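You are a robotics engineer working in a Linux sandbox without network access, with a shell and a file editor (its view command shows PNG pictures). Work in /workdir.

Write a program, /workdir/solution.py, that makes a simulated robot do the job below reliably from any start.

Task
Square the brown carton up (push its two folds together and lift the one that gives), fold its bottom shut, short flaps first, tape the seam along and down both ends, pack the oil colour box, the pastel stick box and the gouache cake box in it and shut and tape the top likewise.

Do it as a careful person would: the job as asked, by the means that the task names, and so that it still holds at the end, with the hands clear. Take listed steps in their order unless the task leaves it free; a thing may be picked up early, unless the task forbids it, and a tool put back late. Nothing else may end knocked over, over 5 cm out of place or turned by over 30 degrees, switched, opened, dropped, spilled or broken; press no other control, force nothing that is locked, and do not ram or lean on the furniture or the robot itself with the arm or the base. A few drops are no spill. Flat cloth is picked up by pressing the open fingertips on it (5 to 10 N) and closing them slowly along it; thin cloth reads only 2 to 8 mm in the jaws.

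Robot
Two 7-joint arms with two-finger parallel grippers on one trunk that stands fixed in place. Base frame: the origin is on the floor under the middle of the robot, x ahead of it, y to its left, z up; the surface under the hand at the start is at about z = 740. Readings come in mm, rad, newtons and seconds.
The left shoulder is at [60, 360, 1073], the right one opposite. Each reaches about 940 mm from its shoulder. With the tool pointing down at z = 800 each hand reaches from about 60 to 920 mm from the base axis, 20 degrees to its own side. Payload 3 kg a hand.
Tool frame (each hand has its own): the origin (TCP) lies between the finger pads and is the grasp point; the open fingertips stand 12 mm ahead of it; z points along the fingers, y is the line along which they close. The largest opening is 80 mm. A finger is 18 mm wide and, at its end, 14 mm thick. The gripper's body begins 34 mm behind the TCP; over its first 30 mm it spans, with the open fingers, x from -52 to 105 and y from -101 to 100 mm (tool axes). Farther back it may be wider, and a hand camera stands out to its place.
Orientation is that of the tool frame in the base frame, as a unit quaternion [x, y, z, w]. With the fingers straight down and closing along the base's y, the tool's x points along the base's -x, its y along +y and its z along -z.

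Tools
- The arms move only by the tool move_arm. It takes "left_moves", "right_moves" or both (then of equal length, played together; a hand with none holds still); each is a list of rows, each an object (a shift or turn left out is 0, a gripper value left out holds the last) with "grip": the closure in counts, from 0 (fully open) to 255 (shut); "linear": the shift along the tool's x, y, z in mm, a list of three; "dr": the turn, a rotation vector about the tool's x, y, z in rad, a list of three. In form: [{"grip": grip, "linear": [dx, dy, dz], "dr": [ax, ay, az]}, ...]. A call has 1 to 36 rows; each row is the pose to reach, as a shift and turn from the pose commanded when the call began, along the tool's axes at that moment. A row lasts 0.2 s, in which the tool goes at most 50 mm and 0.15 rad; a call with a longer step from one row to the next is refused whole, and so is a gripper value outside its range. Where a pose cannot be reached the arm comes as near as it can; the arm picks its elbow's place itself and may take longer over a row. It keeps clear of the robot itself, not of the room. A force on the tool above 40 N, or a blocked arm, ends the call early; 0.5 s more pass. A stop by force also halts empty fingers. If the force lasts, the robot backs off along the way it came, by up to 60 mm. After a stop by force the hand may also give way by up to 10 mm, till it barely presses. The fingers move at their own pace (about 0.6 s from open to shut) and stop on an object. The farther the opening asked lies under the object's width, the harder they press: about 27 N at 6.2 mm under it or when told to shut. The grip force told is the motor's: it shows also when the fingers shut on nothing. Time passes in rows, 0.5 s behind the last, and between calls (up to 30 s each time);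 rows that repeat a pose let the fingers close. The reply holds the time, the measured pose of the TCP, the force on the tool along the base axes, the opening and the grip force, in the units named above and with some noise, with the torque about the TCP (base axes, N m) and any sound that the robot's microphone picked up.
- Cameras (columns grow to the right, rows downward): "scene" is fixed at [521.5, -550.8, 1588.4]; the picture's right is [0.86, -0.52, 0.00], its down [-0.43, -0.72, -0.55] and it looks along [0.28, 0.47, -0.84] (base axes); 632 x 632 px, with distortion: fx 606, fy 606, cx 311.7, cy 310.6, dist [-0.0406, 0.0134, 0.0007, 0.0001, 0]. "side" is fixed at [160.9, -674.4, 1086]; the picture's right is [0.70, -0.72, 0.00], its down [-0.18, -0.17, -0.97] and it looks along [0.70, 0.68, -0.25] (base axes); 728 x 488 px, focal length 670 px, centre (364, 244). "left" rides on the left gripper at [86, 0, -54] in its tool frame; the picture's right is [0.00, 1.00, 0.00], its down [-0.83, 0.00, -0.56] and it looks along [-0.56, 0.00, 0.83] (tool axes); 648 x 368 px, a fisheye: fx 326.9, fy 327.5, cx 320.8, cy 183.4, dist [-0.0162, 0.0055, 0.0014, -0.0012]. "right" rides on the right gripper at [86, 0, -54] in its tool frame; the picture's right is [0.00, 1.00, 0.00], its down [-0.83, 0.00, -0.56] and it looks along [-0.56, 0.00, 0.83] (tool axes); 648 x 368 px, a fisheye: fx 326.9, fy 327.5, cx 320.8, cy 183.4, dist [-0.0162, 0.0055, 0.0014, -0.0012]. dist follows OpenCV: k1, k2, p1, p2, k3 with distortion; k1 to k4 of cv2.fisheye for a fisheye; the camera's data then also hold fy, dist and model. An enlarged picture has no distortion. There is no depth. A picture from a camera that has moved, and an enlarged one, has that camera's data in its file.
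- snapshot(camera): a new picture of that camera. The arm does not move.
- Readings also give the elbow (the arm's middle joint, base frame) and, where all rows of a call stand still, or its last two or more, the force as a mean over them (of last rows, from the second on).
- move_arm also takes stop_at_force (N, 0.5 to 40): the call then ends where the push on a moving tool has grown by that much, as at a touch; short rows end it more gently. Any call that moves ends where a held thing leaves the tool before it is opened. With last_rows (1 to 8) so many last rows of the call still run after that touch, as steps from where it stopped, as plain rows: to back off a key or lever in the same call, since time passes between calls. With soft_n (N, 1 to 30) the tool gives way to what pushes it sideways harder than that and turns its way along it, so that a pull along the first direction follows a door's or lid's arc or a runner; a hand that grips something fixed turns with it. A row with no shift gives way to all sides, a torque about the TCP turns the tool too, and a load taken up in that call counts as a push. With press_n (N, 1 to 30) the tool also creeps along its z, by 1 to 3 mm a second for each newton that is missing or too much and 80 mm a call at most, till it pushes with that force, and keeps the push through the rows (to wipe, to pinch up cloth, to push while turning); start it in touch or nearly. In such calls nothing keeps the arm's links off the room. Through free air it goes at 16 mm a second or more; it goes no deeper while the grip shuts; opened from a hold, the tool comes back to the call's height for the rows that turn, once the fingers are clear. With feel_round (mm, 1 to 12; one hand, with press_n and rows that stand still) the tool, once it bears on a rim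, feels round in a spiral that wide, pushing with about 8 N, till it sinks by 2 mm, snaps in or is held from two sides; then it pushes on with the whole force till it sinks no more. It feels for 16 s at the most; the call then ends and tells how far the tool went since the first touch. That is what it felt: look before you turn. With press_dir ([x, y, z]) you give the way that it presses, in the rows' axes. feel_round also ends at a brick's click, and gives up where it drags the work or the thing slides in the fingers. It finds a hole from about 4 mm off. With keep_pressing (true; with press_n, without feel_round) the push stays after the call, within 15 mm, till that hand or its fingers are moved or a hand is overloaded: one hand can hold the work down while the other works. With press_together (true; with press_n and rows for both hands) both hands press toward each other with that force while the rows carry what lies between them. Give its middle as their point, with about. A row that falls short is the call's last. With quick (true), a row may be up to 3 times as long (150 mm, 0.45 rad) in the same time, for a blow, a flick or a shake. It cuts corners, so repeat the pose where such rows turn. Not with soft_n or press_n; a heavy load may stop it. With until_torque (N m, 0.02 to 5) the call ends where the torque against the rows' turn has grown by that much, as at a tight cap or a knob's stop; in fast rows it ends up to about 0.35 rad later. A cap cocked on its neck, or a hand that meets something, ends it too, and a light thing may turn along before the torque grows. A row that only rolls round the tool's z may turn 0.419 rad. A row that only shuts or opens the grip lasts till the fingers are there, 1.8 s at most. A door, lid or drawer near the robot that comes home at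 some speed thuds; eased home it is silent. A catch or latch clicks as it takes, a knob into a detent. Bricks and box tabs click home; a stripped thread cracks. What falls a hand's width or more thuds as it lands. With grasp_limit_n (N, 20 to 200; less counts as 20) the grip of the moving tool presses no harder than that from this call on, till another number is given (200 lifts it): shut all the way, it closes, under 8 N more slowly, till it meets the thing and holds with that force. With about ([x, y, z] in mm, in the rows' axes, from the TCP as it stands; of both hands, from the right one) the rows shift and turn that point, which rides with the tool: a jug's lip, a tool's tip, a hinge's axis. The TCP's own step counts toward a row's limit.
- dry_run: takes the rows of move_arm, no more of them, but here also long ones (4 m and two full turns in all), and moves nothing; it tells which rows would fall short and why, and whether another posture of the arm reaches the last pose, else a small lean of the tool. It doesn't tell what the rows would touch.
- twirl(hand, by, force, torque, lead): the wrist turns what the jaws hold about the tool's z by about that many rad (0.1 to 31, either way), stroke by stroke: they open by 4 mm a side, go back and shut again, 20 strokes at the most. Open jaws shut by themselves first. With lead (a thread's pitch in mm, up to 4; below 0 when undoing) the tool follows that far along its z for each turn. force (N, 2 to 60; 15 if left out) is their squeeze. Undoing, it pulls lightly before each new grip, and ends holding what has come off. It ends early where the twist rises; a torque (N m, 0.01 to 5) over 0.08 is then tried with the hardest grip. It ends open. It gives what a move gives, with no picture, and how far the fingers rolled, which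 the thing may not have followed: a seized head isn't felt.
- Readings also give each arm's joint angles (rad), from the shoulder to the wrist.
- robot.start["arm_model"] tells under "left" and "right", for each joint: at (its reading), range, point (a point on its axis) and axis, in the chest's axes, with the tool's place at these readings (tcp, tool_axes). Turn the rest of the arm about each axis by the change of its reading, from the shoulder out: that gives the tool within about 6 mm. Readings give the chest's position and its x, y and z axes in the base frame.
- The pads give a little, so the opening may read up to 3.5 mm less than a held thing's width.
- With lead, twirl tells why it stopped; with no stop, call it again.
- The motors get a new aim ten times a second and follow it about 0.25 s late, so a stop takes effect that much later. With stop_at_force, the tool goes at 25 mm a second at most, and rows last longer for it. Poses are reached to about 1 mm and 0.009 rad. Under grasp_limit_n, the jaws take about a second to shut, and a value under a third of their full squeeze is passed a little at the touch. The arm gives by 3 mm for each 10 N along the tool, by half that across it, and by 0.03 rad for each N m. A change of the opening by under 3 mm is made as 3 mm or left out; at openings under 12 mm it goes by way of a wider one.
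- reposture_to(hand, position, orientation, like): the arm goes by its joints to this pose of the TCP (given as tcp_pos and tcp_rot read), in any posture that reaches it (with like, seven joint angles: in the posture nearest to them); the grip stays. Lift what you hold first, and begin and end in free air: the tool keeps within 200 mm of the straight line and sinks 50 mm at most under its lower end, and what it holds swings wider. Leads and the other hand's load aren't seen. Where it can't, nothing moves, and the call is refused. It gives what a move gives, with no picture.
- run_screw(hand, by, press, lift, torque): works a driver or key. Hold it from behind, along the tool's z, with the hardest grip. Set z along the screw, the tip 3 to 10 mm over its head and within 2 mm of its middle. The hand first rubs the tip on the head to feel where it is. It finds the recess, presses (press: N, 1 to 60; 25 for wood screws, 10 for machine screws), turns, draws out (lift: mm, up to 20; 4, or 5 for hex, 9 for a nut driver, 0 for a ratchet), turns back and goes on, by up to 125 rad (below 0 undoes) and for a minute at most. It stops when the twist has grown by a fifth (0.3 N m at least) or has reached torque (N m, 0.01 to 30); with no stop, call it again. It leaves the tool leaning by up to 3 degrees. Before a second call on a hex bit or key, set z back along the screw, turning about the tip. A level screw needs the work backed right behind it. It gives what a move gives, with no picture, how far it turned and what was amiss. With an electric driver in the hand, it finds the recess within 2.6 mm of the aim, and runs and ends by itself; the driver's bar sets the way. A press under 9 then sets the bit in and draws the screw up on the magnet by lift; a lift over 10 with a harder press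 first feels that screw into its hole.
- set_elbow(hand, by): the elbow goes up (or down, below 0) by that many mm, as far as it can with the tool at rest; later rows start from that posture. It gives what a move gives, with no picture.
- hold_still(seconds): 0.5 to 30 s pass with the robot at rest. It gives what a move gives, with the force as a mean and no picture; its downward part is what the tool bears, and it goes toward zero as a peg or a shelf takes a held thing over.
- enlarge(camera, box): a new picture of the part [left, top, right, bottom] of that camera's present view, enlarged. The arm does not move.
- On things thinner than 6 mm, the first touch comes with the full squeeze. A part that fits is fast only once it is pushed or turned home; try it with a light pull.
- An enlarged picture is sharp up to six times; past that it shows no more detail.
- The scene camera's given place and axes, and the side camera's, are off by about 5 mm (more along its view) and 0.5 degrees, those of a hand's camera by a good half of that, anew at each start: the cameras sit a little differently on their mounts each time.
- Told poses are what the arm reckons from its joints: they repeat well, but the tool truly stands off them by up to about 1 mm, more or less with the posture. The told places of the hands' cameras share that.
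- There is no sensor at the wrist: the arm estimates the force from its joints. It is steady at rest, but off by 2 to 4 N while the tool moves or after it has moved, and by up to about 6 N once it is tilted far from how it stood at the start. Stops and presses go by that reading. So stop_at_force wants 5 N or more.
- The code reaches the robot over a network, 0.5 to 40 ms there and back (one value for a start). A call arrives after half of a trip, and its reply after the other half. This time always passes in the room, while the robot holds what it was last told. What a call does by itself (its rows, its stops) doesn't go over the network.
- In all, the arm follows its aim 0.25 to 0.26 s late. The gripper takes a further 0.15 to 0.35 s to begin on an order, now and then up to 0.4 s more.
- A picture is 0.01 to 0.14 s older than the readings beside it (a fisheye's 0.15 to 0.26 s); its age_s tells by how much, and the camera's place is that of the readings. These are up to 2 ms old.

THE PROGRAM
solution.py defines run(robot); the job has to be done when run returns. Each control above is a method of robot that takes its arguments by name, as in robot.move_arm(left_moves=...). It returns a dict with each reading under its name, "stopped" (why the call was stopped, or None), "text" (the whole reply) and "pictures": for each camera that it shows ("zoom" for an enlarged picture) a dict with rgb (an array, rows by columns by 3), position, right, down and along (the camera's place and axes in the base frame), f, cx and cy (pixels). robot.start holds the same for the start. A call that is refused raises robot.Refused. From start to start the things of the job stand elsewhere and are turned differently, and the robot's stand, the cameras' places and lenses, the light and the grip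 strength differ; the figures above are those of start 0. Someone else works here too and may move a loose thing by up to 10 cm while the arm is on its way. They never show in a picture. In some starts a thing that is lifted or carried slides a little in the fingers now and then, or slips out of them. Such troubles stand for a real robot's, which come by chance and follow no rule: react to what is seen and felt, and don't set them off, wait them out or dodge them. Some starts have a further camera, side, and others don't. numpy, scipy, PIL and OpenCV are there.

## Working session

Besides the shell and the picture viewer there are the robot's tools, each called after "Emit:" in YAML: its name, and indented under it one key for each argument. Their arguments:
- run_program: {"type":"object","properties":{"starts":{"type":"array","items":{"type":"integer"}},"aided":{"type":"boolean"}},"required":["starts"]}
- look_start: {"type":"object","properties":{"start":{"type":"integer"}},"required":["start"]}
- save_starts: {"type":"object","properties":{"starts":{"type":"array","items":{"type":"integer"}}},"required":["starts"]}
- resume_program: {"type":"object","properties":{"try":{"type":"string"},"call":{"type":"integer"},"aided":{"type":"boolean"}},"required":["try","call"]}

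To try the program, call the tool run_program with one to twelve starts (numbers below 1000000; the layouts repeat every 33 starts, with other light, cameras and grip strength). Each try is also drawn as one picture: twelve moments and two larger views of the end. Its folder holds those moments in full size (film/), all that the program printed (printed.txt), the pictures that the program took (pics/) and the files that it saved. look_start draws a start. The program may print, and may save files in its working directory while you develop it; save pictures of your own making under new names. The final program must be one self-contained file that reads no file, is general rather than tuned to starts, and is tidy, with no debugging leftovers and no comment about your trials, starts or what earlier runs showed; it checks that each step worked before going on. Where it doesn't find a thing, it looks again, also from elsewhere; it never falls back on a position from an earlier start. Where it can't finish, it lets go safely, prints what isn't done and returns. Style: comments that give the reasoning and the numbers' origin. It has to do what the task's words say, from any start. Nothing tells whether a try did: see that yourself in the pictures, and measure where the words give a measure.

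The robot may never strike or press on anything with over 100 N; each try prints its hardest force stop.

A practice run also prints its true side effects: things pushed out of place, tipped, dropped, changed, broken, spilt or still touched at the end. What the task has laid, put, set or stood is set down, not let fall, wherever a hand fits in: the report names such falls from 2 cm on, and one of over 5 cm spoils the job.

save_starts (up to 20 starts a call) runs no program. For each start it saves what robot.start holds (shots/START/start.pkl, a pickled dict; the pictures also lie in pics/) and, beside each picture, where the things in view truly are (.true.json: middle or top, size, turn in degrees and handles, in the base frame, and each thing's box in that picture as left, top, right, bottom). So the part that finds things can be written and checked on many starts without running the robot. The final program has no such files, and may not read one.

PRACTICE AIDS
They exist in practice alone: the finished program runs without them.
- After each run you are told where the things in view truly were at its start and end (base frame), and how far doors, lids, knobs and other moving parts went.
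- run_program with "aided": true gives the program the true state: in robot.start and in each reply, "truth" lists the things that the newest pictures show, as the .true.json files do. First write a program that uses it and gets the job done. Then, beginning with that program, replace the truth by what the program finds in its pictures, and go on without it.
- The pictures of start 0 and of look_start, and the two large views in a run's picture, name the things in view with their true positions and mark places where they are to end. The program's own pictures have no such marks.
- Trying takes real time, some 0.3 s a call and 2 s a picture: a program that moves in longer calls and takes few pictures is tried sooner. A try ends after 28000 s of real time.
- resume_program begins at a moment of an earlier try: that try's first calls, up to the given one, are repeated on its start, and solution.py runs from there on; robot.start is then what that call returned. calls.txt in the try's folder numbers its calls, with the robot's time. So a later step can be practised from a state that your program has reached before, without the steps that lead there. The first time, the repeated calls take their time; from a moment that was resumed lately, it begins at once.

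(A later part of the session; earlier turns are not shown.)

Emit:
run_program:
  starts: [201,202,204,205,207,208,210,211,213,214,215,217]
  aided: true

```text
start 201: the program ran to its end; ended at 855 s after 494 calls; force stops 0; side effects: none; picture: runs/075_start201/film.png
truly, at the start (base frame, mm): brown carton middle [709.0, -65.0, 742.0], turned -76.0 degrees; oil colour box middle [543.0, 157.0, 755.0], turned -82.0 degrees; brown carton inside top [668.0, -75.0, 818.0], turned -76.0 degrees; pastel stick box middle [639.0, 182.0, 753.0], turned -90.0 degrees; gouache cake box middle [828.0, 144.0, 751.0], turned -128.0 degrees; brown carton back bottom flap middle [661.0, -231.0, 751.0], turned to 0.0 degrees (shut 90.0, open 0.0); brown carton front bottom flap middle [625.0, -85.0, 742.0], turned to 0.0 degrees (shut 90.0, open 0.0); brown carton left bottom flap middle [621.0, -50.0, 748.0], turned to 0.0 degrees (shut 90.0, open 0.0); brown carton right bottom flap middle [673.0, -264.0, 744.0], turned to -0.0 degrees (shut 90.0, open 0.0); brown carton back wall middle [744.0, -211.0, 751.0], turned to 178.0 degrees (shut 90.0, open 0.0); brown carton left wall middle [701.0, -31.0, 748.0], turned to 2.0 degrees (shut 90.0, open 0.0); brown carton right wall middle [753.0, -245.0, 744.0], turned to 2.0 degrees (shut 90.0, open 0.0); red tape gun middle [654.0, -416.0, 769.0], turned 10.0 degrees; brown carton back top flap middle [828.0, -190.0, 751.0], turned to 0.0 degrees (shut 90.0, open 0.0); brown carton front top flap middle [793.0, -45.0, 742.0], turned to 0.0 degrees (shut 90.0, open 0.0); brown carton left top flap middle [781.0, -11.0, 748.0], turned to 0.0 degrees (shut 90.0, open 0.0)
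truly, at the end (base frame, mm): brown carton middle [631.0, 57.0, 790.0], turned -6.0 degrees; oil colour box middle [621.0, -19.0, 758.0], turned 84.0 degrees; brown carton inside top [623.0, -19.0, 748.0], turned -6.0 degrees; pastel stick box middle [621.0, -20.0, 786.0], turned -96.0 degrees; gouache cake box middle [621.0, -20.0, 810.0], turned -96.0 degrees; red tape gun middle [653.0, -415.0, 769.0], turned 9.0 degrees; brown carton back top flap middle [619.0, -57.0, 838.0], turned to 90.3 degrees (shut 90.0, open 0.0); brown carton back wall middle [615.0, -95.0, 790.0], turned to 90.4 degrees (shut 90.0, open 0.0)
truly, parts that move: brown carton back bottom flap turns from 90 (shut) to 0 (open) degrees: 0 at the start, -1.9 to 90.3 on the way, 90 at the end; brown carton front bottom flap turns from 90 (shut) to 0 (open) degrees: 0 at the start, -3.1 to 90.3 on the way, 90 at the end; brown carton left bottom flap turns from 90 (shut) to 0 (open) degrees: 0 at the start, 0 to 116.6 on the way, 89.7 at the end; brown carton right bottom flap turns from 90 (shut) to 0 (open) degrees: -0 at the start, -0 to 121 on the way, 89.7 at the end; brown carton back wall turns from 90 (shut) to 0 (open) degrees: 178 at the start, 46.4 to 178 on the way, 90.4 at the end; brown carton left wall turns from 90 (shut) to 0 (open) degrees: 2 at the start, 2 to 133.6 on the way, 89.6 at the end; brown carton right wall turns from 90 (shut) to 0 (open) degrees: 2 at the start, 2 to 133.6 on the way, 89.6 at the end; brown carton back top flap turns from 90 (shut) to 0 (open) degrees: 0 at the start, -52.6 to 90.3 on the way, 90.3 at the end
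The carton is packed, shut and taped.

start 202: the program ran to its end; ended at 1174 s after 657 calls; force stops 0; side effects: none; picture: runs/075_start202/film.png
truly, at the start (base frame, mm): brown carton middle [748.0, -246.0, 742.0], turned -88.0 degrees; oil colour box middle [674.0, 104.0, 755.0], turned -21.0 degrees; brown carton inside top [706.0, -248.0, 818.0], turned -88.0 degrees; pastel stick box middle [668.0, -43.0, 753.0], turned 79.0 degrees; gouache cake box middle [866.0, 39.0, 751.0], turned -47.0 degrees; brown carton front bottom flap middle [662.0, -250.0, 742.0], turned to 0.0 degrees (shut 90.0, open 0.0); brown carton left bottom flap middle [664.0, -214.0, 748.0], turned to 0.0 degrees (shut 90.0, open 0.0); brown carton back bottom flap middle [668.0, -400.0, 751.0], turned to 0.0 degrees (shut 90.0, open 0.0); brown carton right bottom flap middle [673.0, -434.0, 744.0], turned to -0.0 degrees (shut 90.0, open 0.0); brown carton left wall middle [747.0, -211.0, 748.0], turned to 2.0 degrees (shut 90.0, open 0.0); brown carton back wall middle [754.0, -396.0, 751.0], turned to 178.0 degrees (shut 90.0, open 0.0); brown carton right wall middle [755.0, -432.0, 744.0], turned to 2.0 degrees (shut 90.0, open 0.0)
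truly, at the end (base frame, mm): brown carton middle [639.0, 56.0, 790.0], turned -6.0 degrees; oil colour box middle [633.0, -18.0, 758.0], turned -96.0 degrees; brown carton inside top [631.0, -20.0, 748.0], turned -6.0 degrees; pastel stick box middle [633.0, -20.0, 786.0], turned -96.0 degrees; gouache cake box middle [633.0, -20.0, 810.0], turned 83.0 degrees; brown carton back top flap middle [628.0, -59.0, 838.0], turned to 90.3 degrees (shut 90.0, open 0.0); brown carton back wall middle [624.0, -97.0, 790.0], turned to 90.4 degrees (shut 90.0, open 0.0)
truly, parts that move: brown carton front bottom flap turns from 90 (shut) to 0 (open) degrees: 0 at the start, -5 to 90.3 on the way, 90 at the end; brown carton left bottom flap turns from 90 (shut) to 0 (open) degrees: 0 at the start, 0 to 116.4 on the way, 89.7 at the end; brown carton back bottom flap turns from 90 (shut) to 0 (open) degrees: 0 at the start, -1.8 to 90.3 on the way, 90 at the end; brown carton right bottom flap turns from 90 (shut) to 0 (open) degrees: -0 at the start, -0 to 120.7 on the way, 89.7 at the end; brown carton left wall turns from 90 (shut) to 0 (open) degrees: 2 at the start, 2 to 133.1 on the way, 89.6 at the end; brown carton back wall turns from 90 (shut) to 0 (open) degrees: 178 at the start, 46.9 to 178 on the way, 90.4 at the end; brown carton right wall turns from 90 (shut) to 0 (open) degrees: 2 at the start, 2 to 133.1 on the way, 89.6 at the end; brown carton left top flap turns from 90 (shut) to 0 (open) degrees: 0 at the start, 0 to 114.5 on the way, 90 at the end
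The carton is packed, shut and taped.

start 204: the program ran to its end; ended at 853 s after 484 calls; force stops 0; side effects: none; picture: runs/075_start204/film.png
truly, at the start (base frame, mm): oil colour box middle [607.0, -19.0, 755.0], turned 79.0 degrees; brown carton inside top [715.0, -243.0, 818.0], turned -109.0 degrees; pastel stick box middle [733.0, -44.0, 753.0], turned -80.0 degrees; gouache cake box middle [719.0, 120.0, 751.0], turned 103.0 degrees; brown carton back bottom flap middle [624.0, -371.0, 751.0], turned to 0.0 degrees (shut 90.0, open 0.0); brown carton right bottom flap middle [617.0, -405.0, 744.0], turned to -0.0 degrees (shut 90.0, open 0.0); brown carton back wall middle [706.0, -399.0, 751.0], turned to 178.0 degrees (shut 90.0, open 0.0); brown carton front bottom flap middle [673.0, -229.0, 742.0], turned to 0.0 degrees (shut 90.0, open 0.0); brown carton right wall middle [695.0, -432.0, 744.0], turned to 2.0 degrees (shut 90.0, open 0.0); brown carton left bottom flap middle [688.0, -197.0, 748.0], turned to 0.0 degrees (shut 90.0, open 0.0); brown carton left wall middle [766.0, -224.0, 748.0], turned to 2.0 degrees (shut 90.0, open 0.0); brown carton back top flap middle [788.0, -427.0, 751.0], turned to 0.0 degrees (shut 90.0, open 0.0); brown carton right top flap middle [773.0, -459.0, 744.0], turned to -0.0 degrees (shut 90.0, open 0.0); brown carton front top flap middle [836.0, -285.0, 742.0], turned to 0.0 degrees (shut 90.0, open 0.0); brown carton left top flap middle [844.0, -250.0, 748.0], turned to 0.0 degrees (shut 90.0, open 0.0); red tape gun middle [754.0, -616.0, 769.0], turned 10.0 degrees
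truly, at the end (base frame, mm): brown carton middle [681.0, 23.0, 790.0], turned -5.0 degrees; oil colour box middle [675.0, -55.0, 758.0], turned 85.0 degrees; brown carton inside top [674.0, -54.0, 748.0], turned -5.0 degrees; pastel stick box middle [676.0, -54.0, 786.0], turned 84.0 degrees; gouache cake box middle [675.0, -55.0, 810.0], turned -93.0 degrees; brown carton back top flap middle [674.0, -93.0, 838.0], turned to 90.3 degrees (shut 90.0, open 0.0); brown carton back wall middle [671.0, -131.0, 790.0], turned to 91.7 degrees (shut 90.0, open 0.0); brown carton left top flap middle [603.0, -46.0, 834.0], turned to 90.0 degrees (shut 90.0, open 0.0)
truly, parts that move: brown carton back bottom flap turns from 90 (shut) to 0 (open) degrees: 0 at the start, -1.9 to 90.3 on the way, 90 at the end; brown carton right bottom flap turns from 90 (shut) to 0 (open) degrees: -0 at the start, -0 to 120.1 on the way, 89.7 at the end; brown carton back wall turns from 90 (shut) to 0 (open) degrees: 178 at the start, 46.9 to 178 on the way, 91.7 at the end; brown carton front bottom flap turns from 90 (shut) to 0 (open) degrees: 0 at the start, -5.3 to 90.3 on the way, 90 at the end; brown carton right wall turns from 90 (shut) to 0 (open) degrees: 2 at the start, 2 to 133.1 on the way, 88.3 at the end; brown carton left bottom flap turns from 90 (shut) to 0 (open) degrees: 0 at the start, 0 to 116.8 on the way, 89.7 at the end; brown carton left wall turns from 90 (shut) to 0 (open) degrees: 2 at the start, 2 to 133.1 on the way, 88.3 at the end; brown carton back top flap turns from 90 (shut) to 0 (open) degrees: 0 at the start, -52.8 to 90.3 on the way, 90.3 at the end
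The carton is packed, shut and taped.

start 205: the program ran to its end; ended at 1220 s after 712 calls; force stops 0; side effects: none; picture: runs/075_start205/film.png
truly, at the start (base frame, mm): brown carton middle [652.0, -186.0, 742.0], turned -86.0 degrees; oil colour box middle [529.0, 72.0, 755.0], turned 93.0 degrees; brown carton inside top [610.0, -189.0, 818.0], turned -86.0 degrees; pastel stick box middle [651.0, -5.0, 753.0], turned 14.0 degrees; gouache cake box middle [826.0, -15.0, 751.0], turned -111.0 degrees; brown carton back bottom flap middle [576.0, -342.0, 751.0], turned to 0.0 degrees (shut 90.0, open 0.0); brown carton right bottom flap middle [582.0, -376.0, 744.0], turned to -0.0 degrees (shut 90.0, open 0.0); brown carton front bottom flap middle [566.0, -192.0, 742.0], turned to 0.0 degrees (shut 90.0, open 0.0); brown carton back wall middle [662.0, -336.0, 751.0], turned to 178.0 degrees (shut 90.0, open 0.0); brown carton right wall middle [664.0, -371.0, 744.0], turned to 2.0 degrees (shut 90.0, open 0.0); brown carton left bottom flap middle [567.0, -157.0, 748.0], turned to 0.0 degrees (shut 90.0, open 0.0); brown carton left wall middle [649.0, -151.0, 748.0], turned to 2.0 degrees (shut 90.0, open 0.0); brown carton back top flap middle [748.0, -330.0, 751.0], turned to 0.0 degrees (shut 90.0, open 0.0); brown carton right top flap middle [747.0, -365.0, 744.0], turned to -0.0 degrees (shut 90.0, open 0.0); brown carton front top flap middle [738.0, -180.0, 742.0], turned to 0.0 degrees (shut 90.0, open 0.0); brown carton left top flap middle [732.0, -145.0, 748.0], turned to 0.0 degrees (shut 90.0, open 0.0)
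truly, at the end (base frame, mm): brown carton middle [622.0, 59.0, 790.0], turned -6.0 degrees; oil colour box middle [614.0, -19.0, 758.0], turned 84.0 degrees; brown carton inside top [614.0, -18.0, 748.0], turned -6.0 degrees; pastel stick box middle [613.0, -18.0, 786.0], turned -96.0 degrees; gouache cake box middle [614.0, -19.0, 810.0], turned 84.0 degrees; brown carton back top flap middle [612.0, -56.0, 838.0], turned to 90.3 degrees (shut 90.0, open 0.0); brown carton back wall middle [607.0, -94.0, 790.0], turned to 90.7 degrees (shut 90.0, open 0.0); red tape gun middle [651.0, -615.0, 769.0], turned 9.0 degrees
truly, parts that move: brown carton back bottom flap turns from 90 (shut) to 0 (open) degrees: 0 at the start, -1.9 to 90.3 on the way, 90 at the end; brown carton right bottom flap turns from 90 (shut) to 0 (open) degrees: -0 at the start, -0 to 120.1 on the way, 89.7 at the end; brown carton front bottom flap turns from 90 (shut) to 0 (open) degrees: 0 at the start, -7.7 to 90.4 on the way, 90 at the end; brown carton back wall turns from 90 (shut) to 0 (open) degrees: 178 at the start, 46.6 to 178 on the way, 90.7 at the end; brown carton right wall turns from 90 (shut) to 0 (open) degrees: 2 at the start, 2 to 133.4 on the way, 89.3 at the end; brown carton left bottom flap turns from 90 (shut) to 0 (open) degrees: 0 at the start, 0 to 118.9 on the way, 89.7 at the end; brown carton left wall turns from 90 (shut) to 0 (open) degrees: 2 at the start, 2 to 133.4 on the way, 89.3 at the end; brown carton back top flap turns from 90 (shut) to 0 (open) degrees: 0 at the start, -52.8 to 90.3 on the way, 90.3 at the end
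The carton is packed, shut and taped.

start 207: the program ran to its end; ended at 127 s after 98 calls; force stops 0; side effects: none; picture: runs/075_start207/film.png
truly, at the start (base frame, mm): brown carton middle [647.0, -77.0, 742.0], turned -79.0 degrees; oil colour box middle [620.0, 182.0, 755.0], turned -82.0 degrees; brown carton inside top [606.0, -85.0, 818.0], turned -79.0 degrees; pastel stick box middle [747.0, 116.0, 753.0], turned 11.0 degrees; gouache cake box middle [897.0, 79.0, 751.0], turned -66.0 degrees; brown carton back bottom flap middle [592.0, -241.0, 751.0], turned to 0.0 degrees (shut 90.0, open 0.0); brown carton left wall middle [640.0, -42.0, 748.0], turned to 2.0 degrees (shut 90.0, open 0.0); brown carton left bottom flap middle [560.0, -58.0, 748.0], turned to 0.0 degrees (shut 90.0, open 0.0); brown carton right bottom flap middle [603.0, -274.0, 744.0], turned to -0.0 degrees (shut 90.0, open 0.0); brown carton front bottom flap middle [563.0, -94.0, 742.0], turned to 0.0 degrees (shut 90.0, open 0.0); brown carton left top flap middle [721.0, -26.0, 748.0], turned to 0.0 degrees (shut 90.0, open 0.0); brown carton back wall middle [677.0, -224.0, 751.0], turned to 178.0 degrees (shut 90.0, open 0.0); brown carton right wall middle [684.0, -258.0, 744.0], turned to 2.0 degrees (shut 90.0, open 0.0); brown carton front top flap middle [732.0, -60.0, 742.0], turned to 0.0 degrees (shut 90.0, open 0.0); brown carton back top flap middle [762.0, -207.0, 751.0], turned to 0.0 degrees (shut 90.0, open 0.0); brown carton right top flap middle [765.0, -242.0, 744.0], turned to -0.0 degrees (shut 90.0, open 0.0)
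truly, at the end (base frame, mm): brown carton middle [647.0, -77.0, 742.0], turned -79.0 degrees; oil colour box middle [636.0, 255.0, 755.0], turned 0.0 degrees; brown carton inside top [606.0, -85.0, 818.0], turned -79.0 degrees; pastel stick box middle [776.0, 254.0, 753.0], turned 0.0 degrees; gouache cake box middle [897.0, 79.0, 751.0], turned -66.0 degrees; brown carton right bottom flap middle [603.0, -274.0, 744.0], turned to -0.0 degrees (shut 90.0, open 0.0); brown carton back bottom flap middle [592.0, -241.0, 751.0], turned to 0.0 degrees (shut 90.0, open 0.0); brown carton right wall middle [684.0, -258.0, 744.0], turned to 2.0 degrees (shut 90.0, open 0.0); brown carton back wall middle [677.0, -224.0, 751.0], turned to 178.0 degrees (shut 90.0, open 0.0)
truly, parts that move: brown carton back bottom flap turns from 90 (shut) to 0 (open) degrees: 0 at the start, 0 to 0 on the way, 0 at the end; brown carton left wall turns from 90 (shut) to 0 (open) degrees: 2 at the start, 2 to 2 on the way, 2 at the end; brown carton left bottom flap turns from 90 (shut) to 0 (open) degrees: 0 at the start, 0 to 0 on the way, 0 at the end; brown carton right bottom flap turns from 90 (shut) to 0 (open) degrees: -0 at the start, -0 to -0 on the way, -0 at the end; brown carton front bottom flap turns from 90 (shut) to 0 (open) degrees: 0 at the start, 0 to 0 on the way, 0 at the end; brown carton left top flap turns from 90 (shut) to 0 (open) degrees: 0 at the start, 0 to 0 on the way, 0 at the end; brown carton back wall turns from 90 (shut) to 0 (open) degrees: 178 at the start, 178 to 178 on the way, 178 at the end; brown carton right wall turns from 90 (shut) to 0 (open) degrees: 2 at the start, 2 to 2 on the way, 2 at the end
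While making room: the gouache cake box can be neither grasped nor slid
While making room: the gouache cake box can be neither grasped nor slid
While making room: the gouache cake box can be neither grasped nor slid
While making room: the gouache cake box can be neither grasped nor slid
While making room: the gouache cake box can be neither grasped nor slid
While making room: the gouache cake box can be neither grasped nor slid
While making room: the gouache cake box can be neither grasped nor slid
While making room: the gouache cake box can be neither grasped nor slid
Not done: making room; squaring the carton up; shutting and taping its bottom; turning it over; packing the boxes; shutting and taping its top; putting the tape gun back.

start 208: the program ran to its end; ended at 1171 s after 671 calls; force stops 0; side effects: none; picture: runs/075_start208/film.png
truly, at the start (base frame, mm): brown carton middle [667.0, -199.0, 742.0], turned -103.0 degrees; oil colour box middle [585.0, 10.0, 755.0], turned -92.0 degrees; brown carton inside top [626.0, -190.0, 818.0], turned -103.0 degrees; pastel stick box middle [694.0, 9.0, 753.0], turned -138.0 degrees; gouache cake box middle [782.0, 136.0, 751.0], turned -155.0 degrees; brown carton back bottom flap middle [550.0, -326.0, 751.0], turned to 0.0 degrees (shut 90.0, open 0.0); brown carton right bottom flap middle [546.0, -361.0, 744.0], turned to -0.0 degrees (shut 90.0, open 0.0); brown carton back wall middle [634.0, -345.0, 751.0], turned to 178.0 degrees (shut 90.0, open 0.0); brown carton right wall middle [626.0, -380.0, 744.0], turned to 2.0 degrees (shut 90.0, open 0.0); brown carton right top flap middle [706.0, -398.0, 744.0], turned to -0.0 degrees (shut 90.0, open 0.0); brown carton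 back top flap middle [718.0, -365.0, 751.0], turned to 0.0 degrees (shut 90.0, open 0.0); brown carton front bottom flap middle [583.0, -180.0, 742.0], turned to 0.0 degrees (shut 90.0, open 0.0); brown carton left bottom flap middle [595.0, -147.0, 748.0], turned to 0.0 degrees (shut 90.0, open 0.0); red tape gun middle [704.0, -566.0, 769.0], turned 10.0 degrees; brown carton left wall middle [675.0, -165.0, 748.0], turned to 2.0 degrees (shut 90.0, open 0.0); brown carton front top flap middle [752.0, -219.0, 742.0], turned to 0.0 degrees (shut 90.0, open 0.0)
truly, at the end (base frame, mm): brown carton middle [639.0, 55.0, 790.0], turned -6.0 degrees; oil colour box middle [634.0, -19.0, 758.0], turned 84.0 degrees; pastel stick box middle [635.0, -20.0, 786.0], turned 84.0 degrees; gouache cake box middle [634.0, -19.0, 810.0], turned -97.0 degrees; brown carton back top flap middle [628.0, -60.0, 838.0], turned to 90.3 degrees (shut 90.0, open 0.0); brown carton back wall middle [623.0, -98.0, 790.0], turned to 90.6 degrees (shut 90.0, open 0.0); red tape gun middle [700.0, -564.0, 769.0], turned 8.0 degrees
truly, parts that move: brown carton back bottom flap turns from 90 (shut) to 0 (open) degrees: 0 at the start, -1.8 to 90.3 on the way, 90 at the end; brown carton right bottom flap turns from 90 (shut) to 0 (open) degrees: -0 at the start, -0 to 120.2 on the way, 89.7 at the end; brown carton back wall turns from 90 (shut) to 0 (open) degrees: 178 at the start, 47.3 to 178 on the way, 90.6 at the end; brown carton right wall turns from 90 (shut) to 0 (open) degrees: 2 at the start, 2 to 132.7 on the way, 89.4 at the end; brown carton right top flap turns from 90 (shut) to 0 (open) degrees: -0 at the start, -0 to 118 on the way, 90 at the end; brown carton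 back top flap turns from 90 (shut) to 0 (open) degrees: 0 at the start, -51.5 to 90.3 on the way, 90.3 at the end; brown carton front bottom flap turns from 90 (shut) to 0 (open) degrees: 0 at the start, -3.4 to 90.3 on the way, 90 at the end; brown carton left bottom flap turns from 90 (shut) to 0 (open) degrees: 0 at the start, 0 to 116.4 on the way, 89.7 at the end
The carton is packed, shut and taped.

start 210: the program ran to its end; ended at 839 s after 488 calls; force stops 0; side effects: none; picture: runs/075_start210/film.png
truly, at the start (base frame, mm): brown carton middle [648.0, -123.0, 742.0], turned -100.0 degrees; oil colour box middle [524.0, 111.0, 755.0], turned -86.0 degrees; brown carton inside top [606.0, -116.0, 818.0], turned -100.0 degrees; pastel stick box middle [632.0, 190.0, 753.0], turned 85.0 degrees; gouache cake box middle [754.0, 238.0, 751.0], turned 39.0 degrees; brown carton back wall middle [623.0, -271.0, 751.0], turned to 178.0 degrees (shut 90.0, open 0.0); brown carton right wall middle [617.0, -306.0, 744.0], turned to 2.0 degrees (shut 90.0, open 0.0); brown carton back bottom flap middle [538.0, -256.0, 751.0], turned to 0.0 degrees (shut 90.0, open 0.0); brown carton right bottom flap middle [536.0, -292.0, 744.0], turned to -0.0 degrees (shut 90.0, open 0.0); brown carton back top flap middle [708.0, -285.0, 751.0], turned to 0.0 degrees (shut 90.0, open 0.0); brown carton right top flap middle [698.0, -319.0, 744.0], turned to -0.0 degrees (shut 90.0, open 0.0); red tape gun middle [654.0, -466.0, 769.0], turned 10.0 degrees; brown carton front bottom flap middle [563.0, -109.0, 742.0], turned to 0.0 degrees (shut 90.0, open 0.0); brown carton left wall middle [653.0, -88.0, 748.0], turned to 2.0 degrees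 (shut 90.0, open 0.0); brown carton front top flap middle [733.0, -137.0, 742.0], turned to 0.0 degrees (shut 90.0, open 0.0); brown carton left bottom flap middle [572.0, -75.0, 748.0], turned to 0.0 degrees (shut 90.0, open 0.0)
truly, at the end (base frame, mm): brown carton middle [636.0, 56.0, 790.0], turned -6.0 degrees; oil colour box middle [628.0, -24.0, 758.0], turned 84.0 degrees; brown carton inside top [629.0, -20.0, 748.0], turned -6.0 degrees; pastel stick box middle [630.0, -21.0, 786.0], turned -92.0 degrees; gouache cake box middle [629.0, -22.0, 810.0], turned -96.0 degrees; red tape gun middle [653.0, -470.0, 769.0], turned 9.0 degrees; brown carton back top flap middle [627.0, -59.0, 838.0], turned to 90.3 degrees (shut 90.0, open 0.0); brown carton back wall middle [624.0, -97.0, 790.0], turned to 91.0 degrees (shut 90.0, open 0.0)
truly, parts that move: brown carton back wall turns from 90 (shut) to 0 (open) degrees: 178 at the start, 46.9 to 178 on the way, 91 at the end; brown carton right wall turns from 90 (shut) to 0 (open) degrees: 2 at the start, 2 to 133.1 on the way, 89 at the end; brown carton back bottom flap turns from 90 (shut) to 0 (open) degrees: 0 at the start, -1.9 to 90.3 on the way, 90 at the end; brown carton right bottom flap turns from 90 (shut) to 0 (open) degrees: -0 at the start, -0 to 120.4 on the way, 89.7 at the end; brown carton back top flap turns from 90 (shut) to 0 (open) degrees: 0 at the start, -52.4 to 90.3 on the way, 90.3 at the end; brown carton right top flap turns from 90 (shut) to 0 (open) degrees: -0 at the start, -0 to 116.1 on the way, 90 at the end; brown carton front bottom flap turns from 90 (shut) to 0 (open) degrees: 0 at the start, -8.8 to 90.3 on the way, 90 at the end; brown carton left wall turns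 from 90 (shut) to 0 (open) degrees: 2 at the start, 2 to 133.1 on the way, 89 at the end
The carton is packed, shut and taped.

start 211: the program ran to its end; ended at 1240 s after 699 calls; force stops 0; side effects: none; picture: runs/075_start211/film.png
truly, at the start (base frame, mm): brown carton middle [675.0, -185.0, 742.0], turned -90.0 degrees; oil colour box middle [585.0, 78.0, 755.0], turned -75.0 degrees; brown carton inside top [633.0, -185.0, 818.0], turned -90.0 degrees; pastel stick box middle [746.0, 119.0, 753.0], turned 114.0 degrees; gouache cake box middle [807.0, 5.0, 751.0], turned -169.0 degrees; brown carton back bottom flap middle [589.0, -335.0, 751.0], turned to 0.0 degrees (shut 90.0, open 0.0); brown carton right bottom flap middle [592.0, -370.0, 744.0], turned to -0.0 degrees (shut 90.0, open 0.0); brown carton back wall middle [675.0, -335.0, 751.0], turned to 178.0 degrees (shut 90.0, open 0.0); brown carton right wall middle [675.0, -370.0, 744.0], turned to 2.0 degrees (shut 90.0, open 0.0); brown carton left bottom flap middle [593.0, -150.0, 748.0], turned to 0.0 degrees (shut 90.0, open 0.0); brown carton right top flap middle [757.0, -370.0, 744.0], turned to -0.0 degrees (shut 90.0, open 0.0); brown carton back top flap middle [761.0, -335.0, 751.0], turned to 0.0 degrees (shut 90.0, open 0.0); red tape gun middle [704.0, -566.0, 769.0], turned 10.0 degrees; brown carton front bottom flap middle [589.0, -185.0, 742.0], turned to 0.0 degrees (shut 90.0, open 0.0); brown carton left wall middle [675.0, -150.0, 748.0], turned to 2.0 degrees (shut 90.0, open 0.0); brown carton front top flap middle [761.0, -185.0, 742.0], turned to 0.0 degrees (shut 90.0, open 0.0)
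truly, at the end (base frame, mm): brown carton middle [635.0, 56.0, 790.0], turned -6.0 degrees; oil colour box middle [632.0, -17.0, 758.0], turned -96.0 degrees; brown carton inside top [627.0, -21.0, 748.0], turned -6.0 degrees; pastel stick box middle [633.0, -19.0, 786.0], turned 84.0 degrees; gouache cake box middle [633.0, -20.0, 810.0], turned -96.0 degrees; brown carton back top flap middle [625.0, -59.0, 838.0], turned to 90.3 degrees (shut 90.0, open 0.0); red tape gun middle [700.0, -559.0, 769.0], turned 3.0 degrees; brown carton back wall middle [621.0, -97.0, 790.0], turned to 90.7 degrees (shut 90.0, open 0.0)
truly, parts that move: brown carton back bottom flap turns from 90 (shut) to 0 (open) degrees: 0 at the start, -2 to 90.3 on the way, 90 at the end; brown carton right bottom flap turns from 90 (shut) to 0 (open) degrees: -0 at the start, -0 to 117.6 on the way, 89.7 at the end; brown carton back wall turns from 90 (shut) to 0 (open) degrees: 178 at the start, 46.7 to 178 on the way, 90.7 at the end; brown carton right wall turns from 90 (shut) to 0 (open) degrees: 2 at the start, 2 to 133.3 on the way, 89.3 at the end; brown carton left bottom flap turns from 90 (shut) to 0 (open) degrees: 0 at the start, 0 to 118.1 on the way, 89.7 at the end; brown carton right top flap turns from 90 (shut) to 0 (open) degrees: -0 at the start, -0 to 115.6 on the way, 90 at the end; brown carton back top flap turns from 90 (shut) to 0 (open) degrees: 0 at the start, -51.3 to 90.3 on the way, 90.3 at the end; brown carton front bottom flap turns from 90 (shut) to 0 (open) degrees: 0 at the start, -5.6 to 90.3 on the way, 90 at the end
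The carton is packed, shut and taped.

start 213: the program ran to its end; ended at 1474 s after 819 calls; force stops 0; side effects: none; picture: runs/075_start213/film.png
truly, at the start (base frame, mm): brown carton middle [625.0, -235.0, 742.0], turned -90.0 degrees; oil colour box middle [531.0, 9.0, 755.0], turned -130.0 degrees; brown carton inside top [583.0, -235.0, 818.0], turned -90.0 degrees; pastel stick box middle [669.0, 82.0, 753.0], turned -31.0 degrees; gouache cake box middle [752.0, 0.0, 751.0], turned 1.0 degrees; brown carton back bottom flap middle [539.0, -385.0, 751.0], turned to 0.0 degrees (shut 90.0, open 0.0); brown carton front bottom flap middle [539.0, -235.0, 742.0], turned to 0.0 degrees (shut 90.0, open 0.0); brown carton left bottom flap middle [543.0, -200.0, 748.0], turned to 0.0 degrees (shut 90.0, open 0.0); brown carton back wall middle [625.0, -385.0, 751.0], turned to 178.0 degrees (shut 90.0, open 0.0); brown carton right bottom flap middle [542.0, -420.0, 744.0], turned to -0.0 degrees (shut 90.0, open 0.0); brown carton left wall middle [625.0, -200.0, 748.0], turned to 2.0 degrees (shut 90.0, open 0.0); brown carton right wall middle [625.0, -420.0, 744.0], turned to 2.0 degrees (shut 90.0, open 0.0); brown carton back top flap middle [711.0, -385.0, 751.0], turned to 0.0 degrees (shut 90.0, open 0.0); brown carton left top flap middle [707.0, -200.0, 748.0], turned to 0.0 degrees (shut 90.0, open 0.0); brown carton front top flap middle [711.0, -235.0, 742.0], turned to 0.0 degrees (shut 90.0, open 0.0); brown carton right top flap middle [707.0, -420.0, 744.0], turned to -0.0 degrees (shut 90.0, open 0.0)
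truly, at the end (base frame, mm): brown carton middle [651.0, 53.0, 790.0], turned -6.0 degrees; oil colour box middle [647.0, -25.0, 758.0], turned 84.0 degrees; brown carton inside top [643.0, -24.0, 748.0], turned -6.0 degrees; pastel stick box middle [647.0, -23.0, 786.0], turned -96.0 degrees; gouache cake box middle [646.0, -25.0, 810.0], turned -96.0 degrees; brown carton back top flap middle [640.0, -62.0, 838.0], turned to 90.3 degrees (shut 90.0, open 0.0); brown carton back wall middle [636.0, -100.0, 790.0], turned to 90.7 degrees (shut 90.0, open 0.0); red tape gun middle [656.0, -623.0, 769.0], turned 9.0 degrees
truly, parts that move: brown carton back bottom flap turns from 90 (shut) to 0 (open) degrees: 0 at the start, -2 to 90.3 on the way, 90 at the end; brown carton front bottom flap turns from 90 (shut) to 0 (open) degrees: 0 at the start, -8.4 to 90.3 on the way, 90 at the end; brown carton left bottom flap turns from 90 (shut) to 0 (open) degrees: 0 at the start, 0 to 118.7 on the way, 89.7 at the end; brown carton back wall turns from 90 (shut) to 0 (open) degrees: 178 at the start, 46.4 to 178 on the way, 90.7 at the end; brown carton right bottom flap turns from 90 (shut) to 0 (open) degrees: -0 at the start, -0 to 120.2 on the way, 89.7 at the end; brown carton left wall turns from 90 (shut) to 0 (open) degrees: 2 at the start, 2 to 133.6 on the way, 89.3 at the end; brown carton right wall turns from 90 (shut) to 0 (open) degrees: 2 at the start, 2 to 133.6 on the way, 89.3 at the end; brown carton back top flap turns from 90 (shut) to 0 (open) degrees: 0 at the start, -50.6 to 90.4 on the way, 90.3 at the end
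While shutting and taping its top: a pose was out of reach
The carton is packed, shut and taped.

start 214: the program ran to its end; ended at 1158 s after 669 calls; force stops 0; side effects: none; picture: runs/075_start214/film.png
truly, at the start (base frame, mm): brown carton middle [675.0, -235.0, 742.0], turned -90.0 degrees; oil colour box middle [600.0, -10.0, 755.0], turned -86.0 degrees; brown carton inside top [633.0, -235.0, 818.0], turned -90.0 degrees; pastel stick box middle [683.0, 18.0, 753.0], turned -107.0 degrees; gouache cake box middle [852.0, -90.0, 751.0], turned 97.0 degrees; brown carton back bottom flap middle [589.0, -385.0, 751.0], turned to 0.0 degrees (shut 90.0, open 0.0); brown carton right bottom flap middle [593.0, -420.0, 744.0], turned to -0.0 degrees (shut 90.0, open 0.0); brown carton front bottom flap middle [589.0, -235.0, 742.0], turned to 0.0 degrees (shut 90.0, open 0.0); brown carton back wall middle [675.0, -385.0, 751.0], turned to 178.0 degrees (shut 90.0, open 0.0); brown carton left bottom flap middle [593.0, -200.0, 748.0], turned to 0.0 degrees (shut 90.0, open 0.0); brown carton right wall middle [675.0, -420.0, 744.0], turned to 2.0 degrees (shut 90.0, open 0.0); brown carton left wall middle [675.0, -200.0, 748.0], turned to 2.0 degrees (shut 90.0, open 0.0); brown carton back top flap middle [761.0, -385.0, 751.0], turned to 0.0 degrees (shut 90.0, open 0.0); brown carton right top flap middle [757.0, -420.0, 744.0], turned to -0.0 degrees (shut 90.0, open 0.0); brown carton front top flap middle [761.0, -235.0, 742.0], turned to 0.0 degrees (shut 90.0, open 0.0); brown carton left top flap middle [757.0, -200.0, 748.0], turned to 0.0 degrees (shut 90.0, open 0.0)
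truly, at the end (base frame, mm): brown carton middle [650.0, 54.0, 790.0], turned -6.0 degrees; oil colour box middle [645.0, -19.0, 758.0], turned -96.0 degrees; pastel stick box middle [645.0, -20.0, 786.0], turned 84.0 degrees; gouache cake box middle [645.0, -20.0, 810.0], turned 84.0 degrees; brown carton back top flap middle [640.0, -61.0, 838.0], turned to 90.3 degrees (shut 90.0, open 0.0); brown carton back wall middle [636.0, -99.0, 790.0], turned to 90.6 degrees (shut 90.0, open 0.0)
truly, parts that move: brown carton back bottom flap turns from 90 (shut) to 0 (open) degrees: 0 at the start, -2 to 90.3 on the way, 90 at the end; brown carton right bottom flap turns from 90 (shut) to 0 (open) degrees: -0 at the start, -0 to 118.4 on the way, 89.7 at the end; brown carton front bottom flap turns from 90 (shut) to 0 (open) degrees: 0 at the start, -4.6 to 90.3 on the way, 90 at the end; brown carton back wall turns from 90 (shut) to 0 (open) degrees: 178 at the start, 46.6 to 178 on the way, 90.6 at the end; brown carton left bottom flap turns from 90 (shut) to 0 (open) degrees: 0 at the start, 0 to 116.9 on the way, 89.7 at the end; brown carton right wall turns from 90 (shut) to 0 (open) degrees: 2 at the start, 2 to 133.4 on the way, 89.4 at the end; brown carton left wall turns from 90 (shut) to 0 (open) degrees: 2 at the start, 2 to 133.4 on the way, 89.4 at the end; brown carton back top flap turns from 90 (shut) to 0 (open) degrees: 0 at the start, -53.6 to 90.3 on the way, 90.3 at the end
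The carton is packed, shut and taped.

start 215: the program ran to its end; ended at 799 s after 462 calls; force stops 0; side effects: none; picture: runs/075_start215/film.png
truly, at the start (base frame, mm): brown carton middle [727.0, -173.0, 742.0], turned -89.0 degrees; oil colour box middle [649.0, 97.0, 755.0], turned -76.0 degrees; brown carton inside top [685.0, -174.0, 818.0], turned -89.0 degrees; pastel stick box middle [771.0, 123.0, 753.0], turned -89.0 degrees; gouache cake box middle [867.0, 87.0, 751.0], turned -114.0 degrees; brown carton back bottom flap middle [644.0, -324.0, 751.0], turned to 0.0 degrees (shut 90.0, open 0.0); brown carton right bottom flap middle [648.0, -359.0, 744.0], turned to -0.0 degrees (shut 90.0, open 0.0); brown carton front bottom flap middle [641.0, -174.0, 742.0], turned to 0.0 degrees (shut 90.0, open 0.0); brown carton left bottom flap middle [644.0, -139.0, 748.0], turned to 0.0 degrees (shut 90.0, open 0.0); brown carton back wall middle [730.0, -323.0, 751.0], turned to 178.0 degrees (shut 90.0, open 0.0); brown carton right wall middle [731.0, -358.0, 744.0], turned to 2.0 degrees (shut 90.0, open 0.0); brown carton left wall middle [726.0, -138.0, 748.0], turned to 2.0 degrees (shut 90.0, open 0.0); red tape gun middle [704.0, -516.0, 769.0], turned 10.0 degrees; brown carton back top flap middle [816.0, -321.0, 751.0], turned to 0.0 degrees (shut 90.0, open 0.0); brown carton front top flap middle [813.0, -171.0, 742.0], turned to 0.0 degrees (shut 90.0, open 0.0); brown carton left top flap middle [809.0, -136.0, 748.0], turned to 0.0 degrees (shut 90.0, open 0.0)
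truly, at the end (base frame, mm): brown carton middle [639.0, -99.0, 864.0], turned -6.0 degrees; oil colour box middle [587.0, 255.0, 755.0], turned 0.0 degrees; brown carton inside top [647.0, -23.0, 906.0], turned -6.0 degrees; pastel stick box middle [728.0, 256.0, 753.0], turned 0.0 degrees; gouache cake box middle [588.0, 355.0, 751.0], turned -180.0 degrees; brown carton front bottom flap middle [643.0, -61.0, 912.0], turned to 90.3 degrees (shut 90.0, open 0.0); brown carton left bottom flap middle [577.0, -17.0, 908.0], turned to 90.0 degrees (shut 90.0, open 0.0); red tape gun middle [704.0, -511.0, 769.0], turned 10.0 degrees; brown carton back wall middle [662.0, 53.0, 864.0], turned to 92.6 degrees (shut 90.0, open 0.0); brown carton back bottom flap middle [658.0, 15.0, 912.0], turned to 90.2 degrees (shut 90.0, open 0.0); brown carton left wall middle [539.0, -11.0, 864.0], turned to 87.4 degrees (shut 90.0, open 0.0)
truly, parts that move: brown carton back bottom flap turns from 90 (shut) to 0 (open) degrees: 0 at the start, -1.9 to 90.3 on the way, 90.2 at the end; brown carton right bottom flap turns from 90 (shut) to 0 (open) degrees: -0 at the start, -0 to 122.1 on the way, 90 at the end; brown carton front bottom flap turns from 90 (shut) to 0 (open) degrees: 0 at the start, -1.6 to 90.3 on the way, 90.3 at the end; brown carton left bottom flap turns from 90 (shut) to 0 (open) degrees: 0 at the start, 0 to 115.4 on the way, 90 at the end; brown carton back wall turns from 90 (shut) to 0 (open) degrees: 178 at the start, 47 to 178 on the way, 92.6 at the end; brown carton right wall turns from 90 (shut) to 0 (open) degrees: 2 at the start, 2 to 133 on the way, 87.4 at the end; brown carton left wall turns from 90 (shut) to 0 (open) degrees: 2 at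 the start, 2 to 133 on the way, 87.4 at the end; brown carton back top flap turns from 90 (shut) to 0 (open) degrees: 0 at the start, 0 to 2.5 on the way, 1.2 at the end
While shutting and taping its bottom: a pose was out of reach
While shutting and taping its bottom: a pose was out of reach
While shutting and taping its bottom: a pose was out of reach
While shutting and taping its bottom: a pose was out of reach
While shutting and taping its bottom: a pose was out of reach
While shutting and taping its bottom: a pose was out of reach
While shutting and taping its bottom: a pose was out of reach
While shutting and taping its bottom: a pose was out of reach
Not done: shutting and taping its bottom; turning it over; packing the boxes; shutting and taping its top; putting the tape gun back.

start 217: the program ran to its end; ended at 666 s after 374 calls; force stops 0; side effects: none; picture: runs/075_start217/film.png
truly, at the start (base frame, mm): brown carton middle [647.0, -56.0, 742.0], turned -85.0 degrees; oil colour box middle [631.0, 221.0, 755.0], turned 144.0 degrees; brown carton inside top [605.0, -59.0, 818.0], turned -85.0 degrees; pastel stick box middle [826.0, 142.0, 753.0], turned 179.0 degrees; gouache cake box middle [799.0, 238.0, 751.0], turned 25.0 degrees; brown carton back bottom flap middle [573.0, -212.0, 751.0], turned to 0.0 degrees (shut 90.0, open 0.0); brown carton back wall middle [659.0, -205.0, 751.0], turned to 178.0 degrees (shut 90.0, open 0.0); brown carton right bottom flap middle [580.0, -247.0, 744.0], turned to -0.0 degrees (shut 90.0, open 0.0); brown carton right wall middle [662.0, -241.0, 744.0], turned to 2.0 degrees (shut 90.0, open 0.0); brown carton back top flap middle [745.0, -198.0, 751.0], turned to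 0.0 degrees (shut 90.0, open 0.0); brown carton right top flap middle [744.0, -234.0, 744.0], turned to -0.0 degrees (shut 90.0, open 0.0); brown carton front bottom flap middle [561.0, -63.0, 742.0], turned to 0.0 degrees (shut 90.0, open 0.0); brown carton left bottom flap middle [562.0, -28.0, 748.0], turned to 0.0 degrees (shut 90.0, open 0.0); brown carton left wall middle [644.0, -21.0, 748.0], turned to 2.0 degrees (shut 90.0, open 0.0); brown carton front top flap middle [733.0, -49.0, 742.0], turned to 0.0 degrees (shut 90.0, open 0.0); brown carton left top flap middle [727.0, -14.0, 748.0], turned to 0.0 degrees (shut 90.0, open 0.0)
truly, at the end (base frame, mm): brown carton middle [688.0, 19.0, 864.0], turned 175.0 degrees; oil colour box middle [637.0, 256.0, 755.0], turned -180.0 degrees; brown carton inside top [682.0, -57.0, 906.0], turned 175.0 degrees; pastel stick box middle [755.0, 356.0, 753.0], turned -180.0 degrees; gouache cake box middle [775.0, 255.0, 751.0], turned 0.0 degrees; brown carton back wall middle [669.0, -133.0, 864.0], turned to 92.6 degrees (shut 90.0, open 0.0); brown carton back bottom flap middle [673.0, -95.0, 912.0], turned to 90.3 degrees (shut 90.0, open 0.0); brown carton right bottom flap middle [605.0, -53.0, 908.0], turned to 90.0 degrees (shut 90.0, open 0.0); brown carton right wall middle [567.0, -48.0, 864.0], turned to 87.4 degrees (shut 90.0, open 0.0); red tape gun middle [752.0, -459.0, 769.0], turned 8.0 degrees; brown carton back top flap middle [670.0, -133.0, 778.0], turned to 1.0 degrees (shut 90.0, open 0.0); brown carton front bottom flap middle [685.0, -19.0, 912.0], turned to 90.3 degrees (shut 90.0, open 0.0); brown carton left bottom flap middle [752.0, -62.0, 908.0], turned to 90.0 degrees (shut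 90.0, open 0.0)
truly, parts that move: brown carton back bottom flap turns from 90 (shut) to 0 (open) degrees: 0 at the start, -1.9 to 90.3 on the way, 90.3 at the end; brown carton back wall turns from 90 (shut) to 0 (open) degrees: 178 at the start, 47 to 178 on the way, 92.6 at the end; brown carton right bottom flap turns from 90 (shut) to 0 (open) degrees: -0 at the start, -0 to 115.6 on the way, 90 at the end; brown carton right wall turns from 90 (shut) to 0 (open) degrees: 2 at the start, 2 to 133 on the way, 87.4 at the end; brown carton back top flap turns from 90 (shut) to 0 (open) degrees: 0 at the start, -0.2 to 2.2 on the way, 1 at the end; brown carton right top flap turns from 90 (shut) to 0 (open) degrees: -0 at the start, -0 to -0 on the way, 0 at the end; brown carton front bottom flap turns from 90 (shut) to 0 (open) degrees: 0 at the start, -5.7 to 90.3 on the way, 90.3 at the end; brown carton left bottom flap turns from 90 (shut) to 0 (open) degrees: 0 at the start, 0 to 116.1 on the way, 90 at the end
While shutting and taping its bottom: a pose was out of reach
While shutting and taping its bottom: a pose was out of reach
While shutting and taping its bottom: a pose was out of reach
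While shutting and taping its bottom: a pose was out of reach
While shutting and taping its bottom: a pose was out of reach
While shutting and taping its bottom: a pose was out of reach
While shutting and taping its bottom: a pose was out of reach
While shutting and taping its bottom: a pose was out of reach
Not done: shutting and taping its bottom; turning it over; packing the boxes; shutting and taping its top; putting the tape gun back.
```

```bash
cd /workdir && cp -r src tmp/src_075; for s in 215 217 213; do echo "--- $s"; dev/lg 075:$s "out of reach" 40 420 | sed -E 's/C\[.* t [^ ]+ [^ ]+ [^ ]+ [^ ]+//' | cut -c1-330 | head -3; done; dev/lg 075:215 "== |taped" 22 70 | paste -sd' ' | cut -c1-900; dev/lg 075:217 "== |taped" 22 70 | paste -sd' ' | cut -c1-900
```

```text
--- 215
468.2 slide:1324 L[516.8 6.8 1013.2]F[-0.8 -1.9 -0.3]o80.0g0m54 R[764.6 -50.7 1019.5]F[-0.4 0.2 -0.6]o80.0g0m21  right hand out of reach, approached as far as the arm can: row 11 (row 11: the arm is stretched; short by 11.0 mm and 0.052 rad)
487.0 slide:1324 L[510.5 16.3 1004.5]F[-1.3 -0.2 -0.7]o80.0g0m51 R[769.9 -63.3 1003.7]F[-1.1 0.4 0.4]o80.0g0m27  right hand out of reach, approached as far as the arm can: row 17 (row 17: the arm is stretched; short by 9.0 mm and 0.035 rad)
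 raise Trouble(stopped) if stopped else OutOfReach('a pose was out of reach')
--- 217
392.5 taped:898 R[793.4 -68.4 1021.]F[-0.6 1.4 1.4]o80.0g0m20  right hand out of reach, approached as far as the arm can: row 24 (row 24: the arm is stretched; short by 8.0 mm and 0.07 rad)
403.5 taped:898 R[796.1 -72.8 1023.8]F[-1.7 -0.2 1.8]o80.0g0m19  right hand out of reach, approached as far as the arm can: row 18 (row 18: the arm is stretched; short by 9.0 mm and 0.035 rad)
 raise Trouble(stopped) if stopped else OutOfReach('a pose was out of reach')
--- 213
1079.2 slide:1335 L[481.8 -5.2 858.7]F[-1.6 -1.5 -2.8]o79.7g0m46 R[771. -35.9 848.1]F[-0.5 -1.1 0.1]o79.9g0m20  right hand out of reach, approached as far as the arm can: row 1 (row 1: the arm is stretched; short by 11.0 mm and 0.0 rad)
 raise Trouble(stopped) if stopped else OutOfReach('a pose was out of reach')
<run_path>.OutOfReach: a pose was out of reach
 # == fetch_gun at t=604.0  # == back_off at t=629.5 639.8 taped:898 R[512. -5.1 1022.1]F[-0.3 -0.9 -0.7]o80.0g0m59 C[639 - 646.2 taped:898 R[775.4 -35.7 1023.1]F[-1.5 -0.2 -0.2]o80.0g0m34 C[639  # 34 taped[2] (np.False_, np.True_, np.True_) ERR   # == fetch_gun at t=647.2  # == back_off at t=670.9 681.3 taped:898 R[511.8 -4.3 1022.6]F[1. -0.5 0.]o80.0g0m60 C[639 -99  687.7 taped:898 R[775.6 -34.3 1021.9]F[-0.4 -0.2 0.1]o80.0g0m31 C[639   # 36 taped[2] (np.False_, np.True_, np.True_) ERR   # == fetch_gun at t=688.7  # == back_off at t=715.6 725.3 taped:898 R[512.4 -3.9 1022.]F[-1.3 0.1 0.4]o80.0g0m60 C[639 -99 731.8 taped:898 R[775.5 -34.7 1022.6]F[-0.2 -0.7 -0.7]o80.0g0m34 C[639  # 38 taped[2] (np.False_, np.True_, np.True_) ERR   # == fetch_gun at t=732.9  # == back_off at t=756.4 767.1 taped:898 R[511.7 -5.6 1021.9]F[0.8 0.6 1.3]o80.0g0m59 C[639 -99 773.5 taped:898 R[775.5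 -35.3 1022.
 # == back_off at t=557.2 567.7 taped:898 R[537.1 -44.9 1021.1]F[-0.5 2.2 2.1]o80.0g0m59 C[688 1 574.2 taped:898 R[794.6 -66.9 1021.3]F[-2.7 2.1 0.8]o80.0g0m24 C[688 1 574.9 taped:898 R[794.4 -66.8 1021.5]F[-1.8 2.2 -1.2]o80.0g0m24 C[688  579.1 taped:898 R[497.9 -379.3 1100.8]F[-1.8 1.7 1.3]o80.0g0m40 C[688  583.4 taped:898 R[795.4 -71.6 1023.1]F[-3.1 0.4 -1.5]o80.0g0m25 C[688   # 31 taped[1] failed ERR   # == back_off at t=593.4 603.7 taped:898 R[537.5 -47.4 1021.8]F[-2.4 0.5 2.2]o80.0g0m58 C[688 1 610.2 taped:898 R[794. -66.3 1021.1]F[-2.8 0.6 0.6]o80.0g0m20 C[688 19 610.9 taped:898 R[794. -66.2 1021.5]F[-2.7 0.5 0.7]o80.0g0m20 C[688 19 615.2 taped:898 R[498.5 -379.3 1101.1]F[-1.2 2.8 -1.4]o80.0g0m41 C[688 619.5 taped:898 R[794.8 -72.2 1024.3]F[-2.2 0.1 0.7]o80.0g0m19 C[688 1  # 33 taped[1] failed ERR   # == back_off at t=629.7 639.3 taped:898 R[536. -45.5 1022.2]F[-2.9 1.9 1.8]o80.0g0
```

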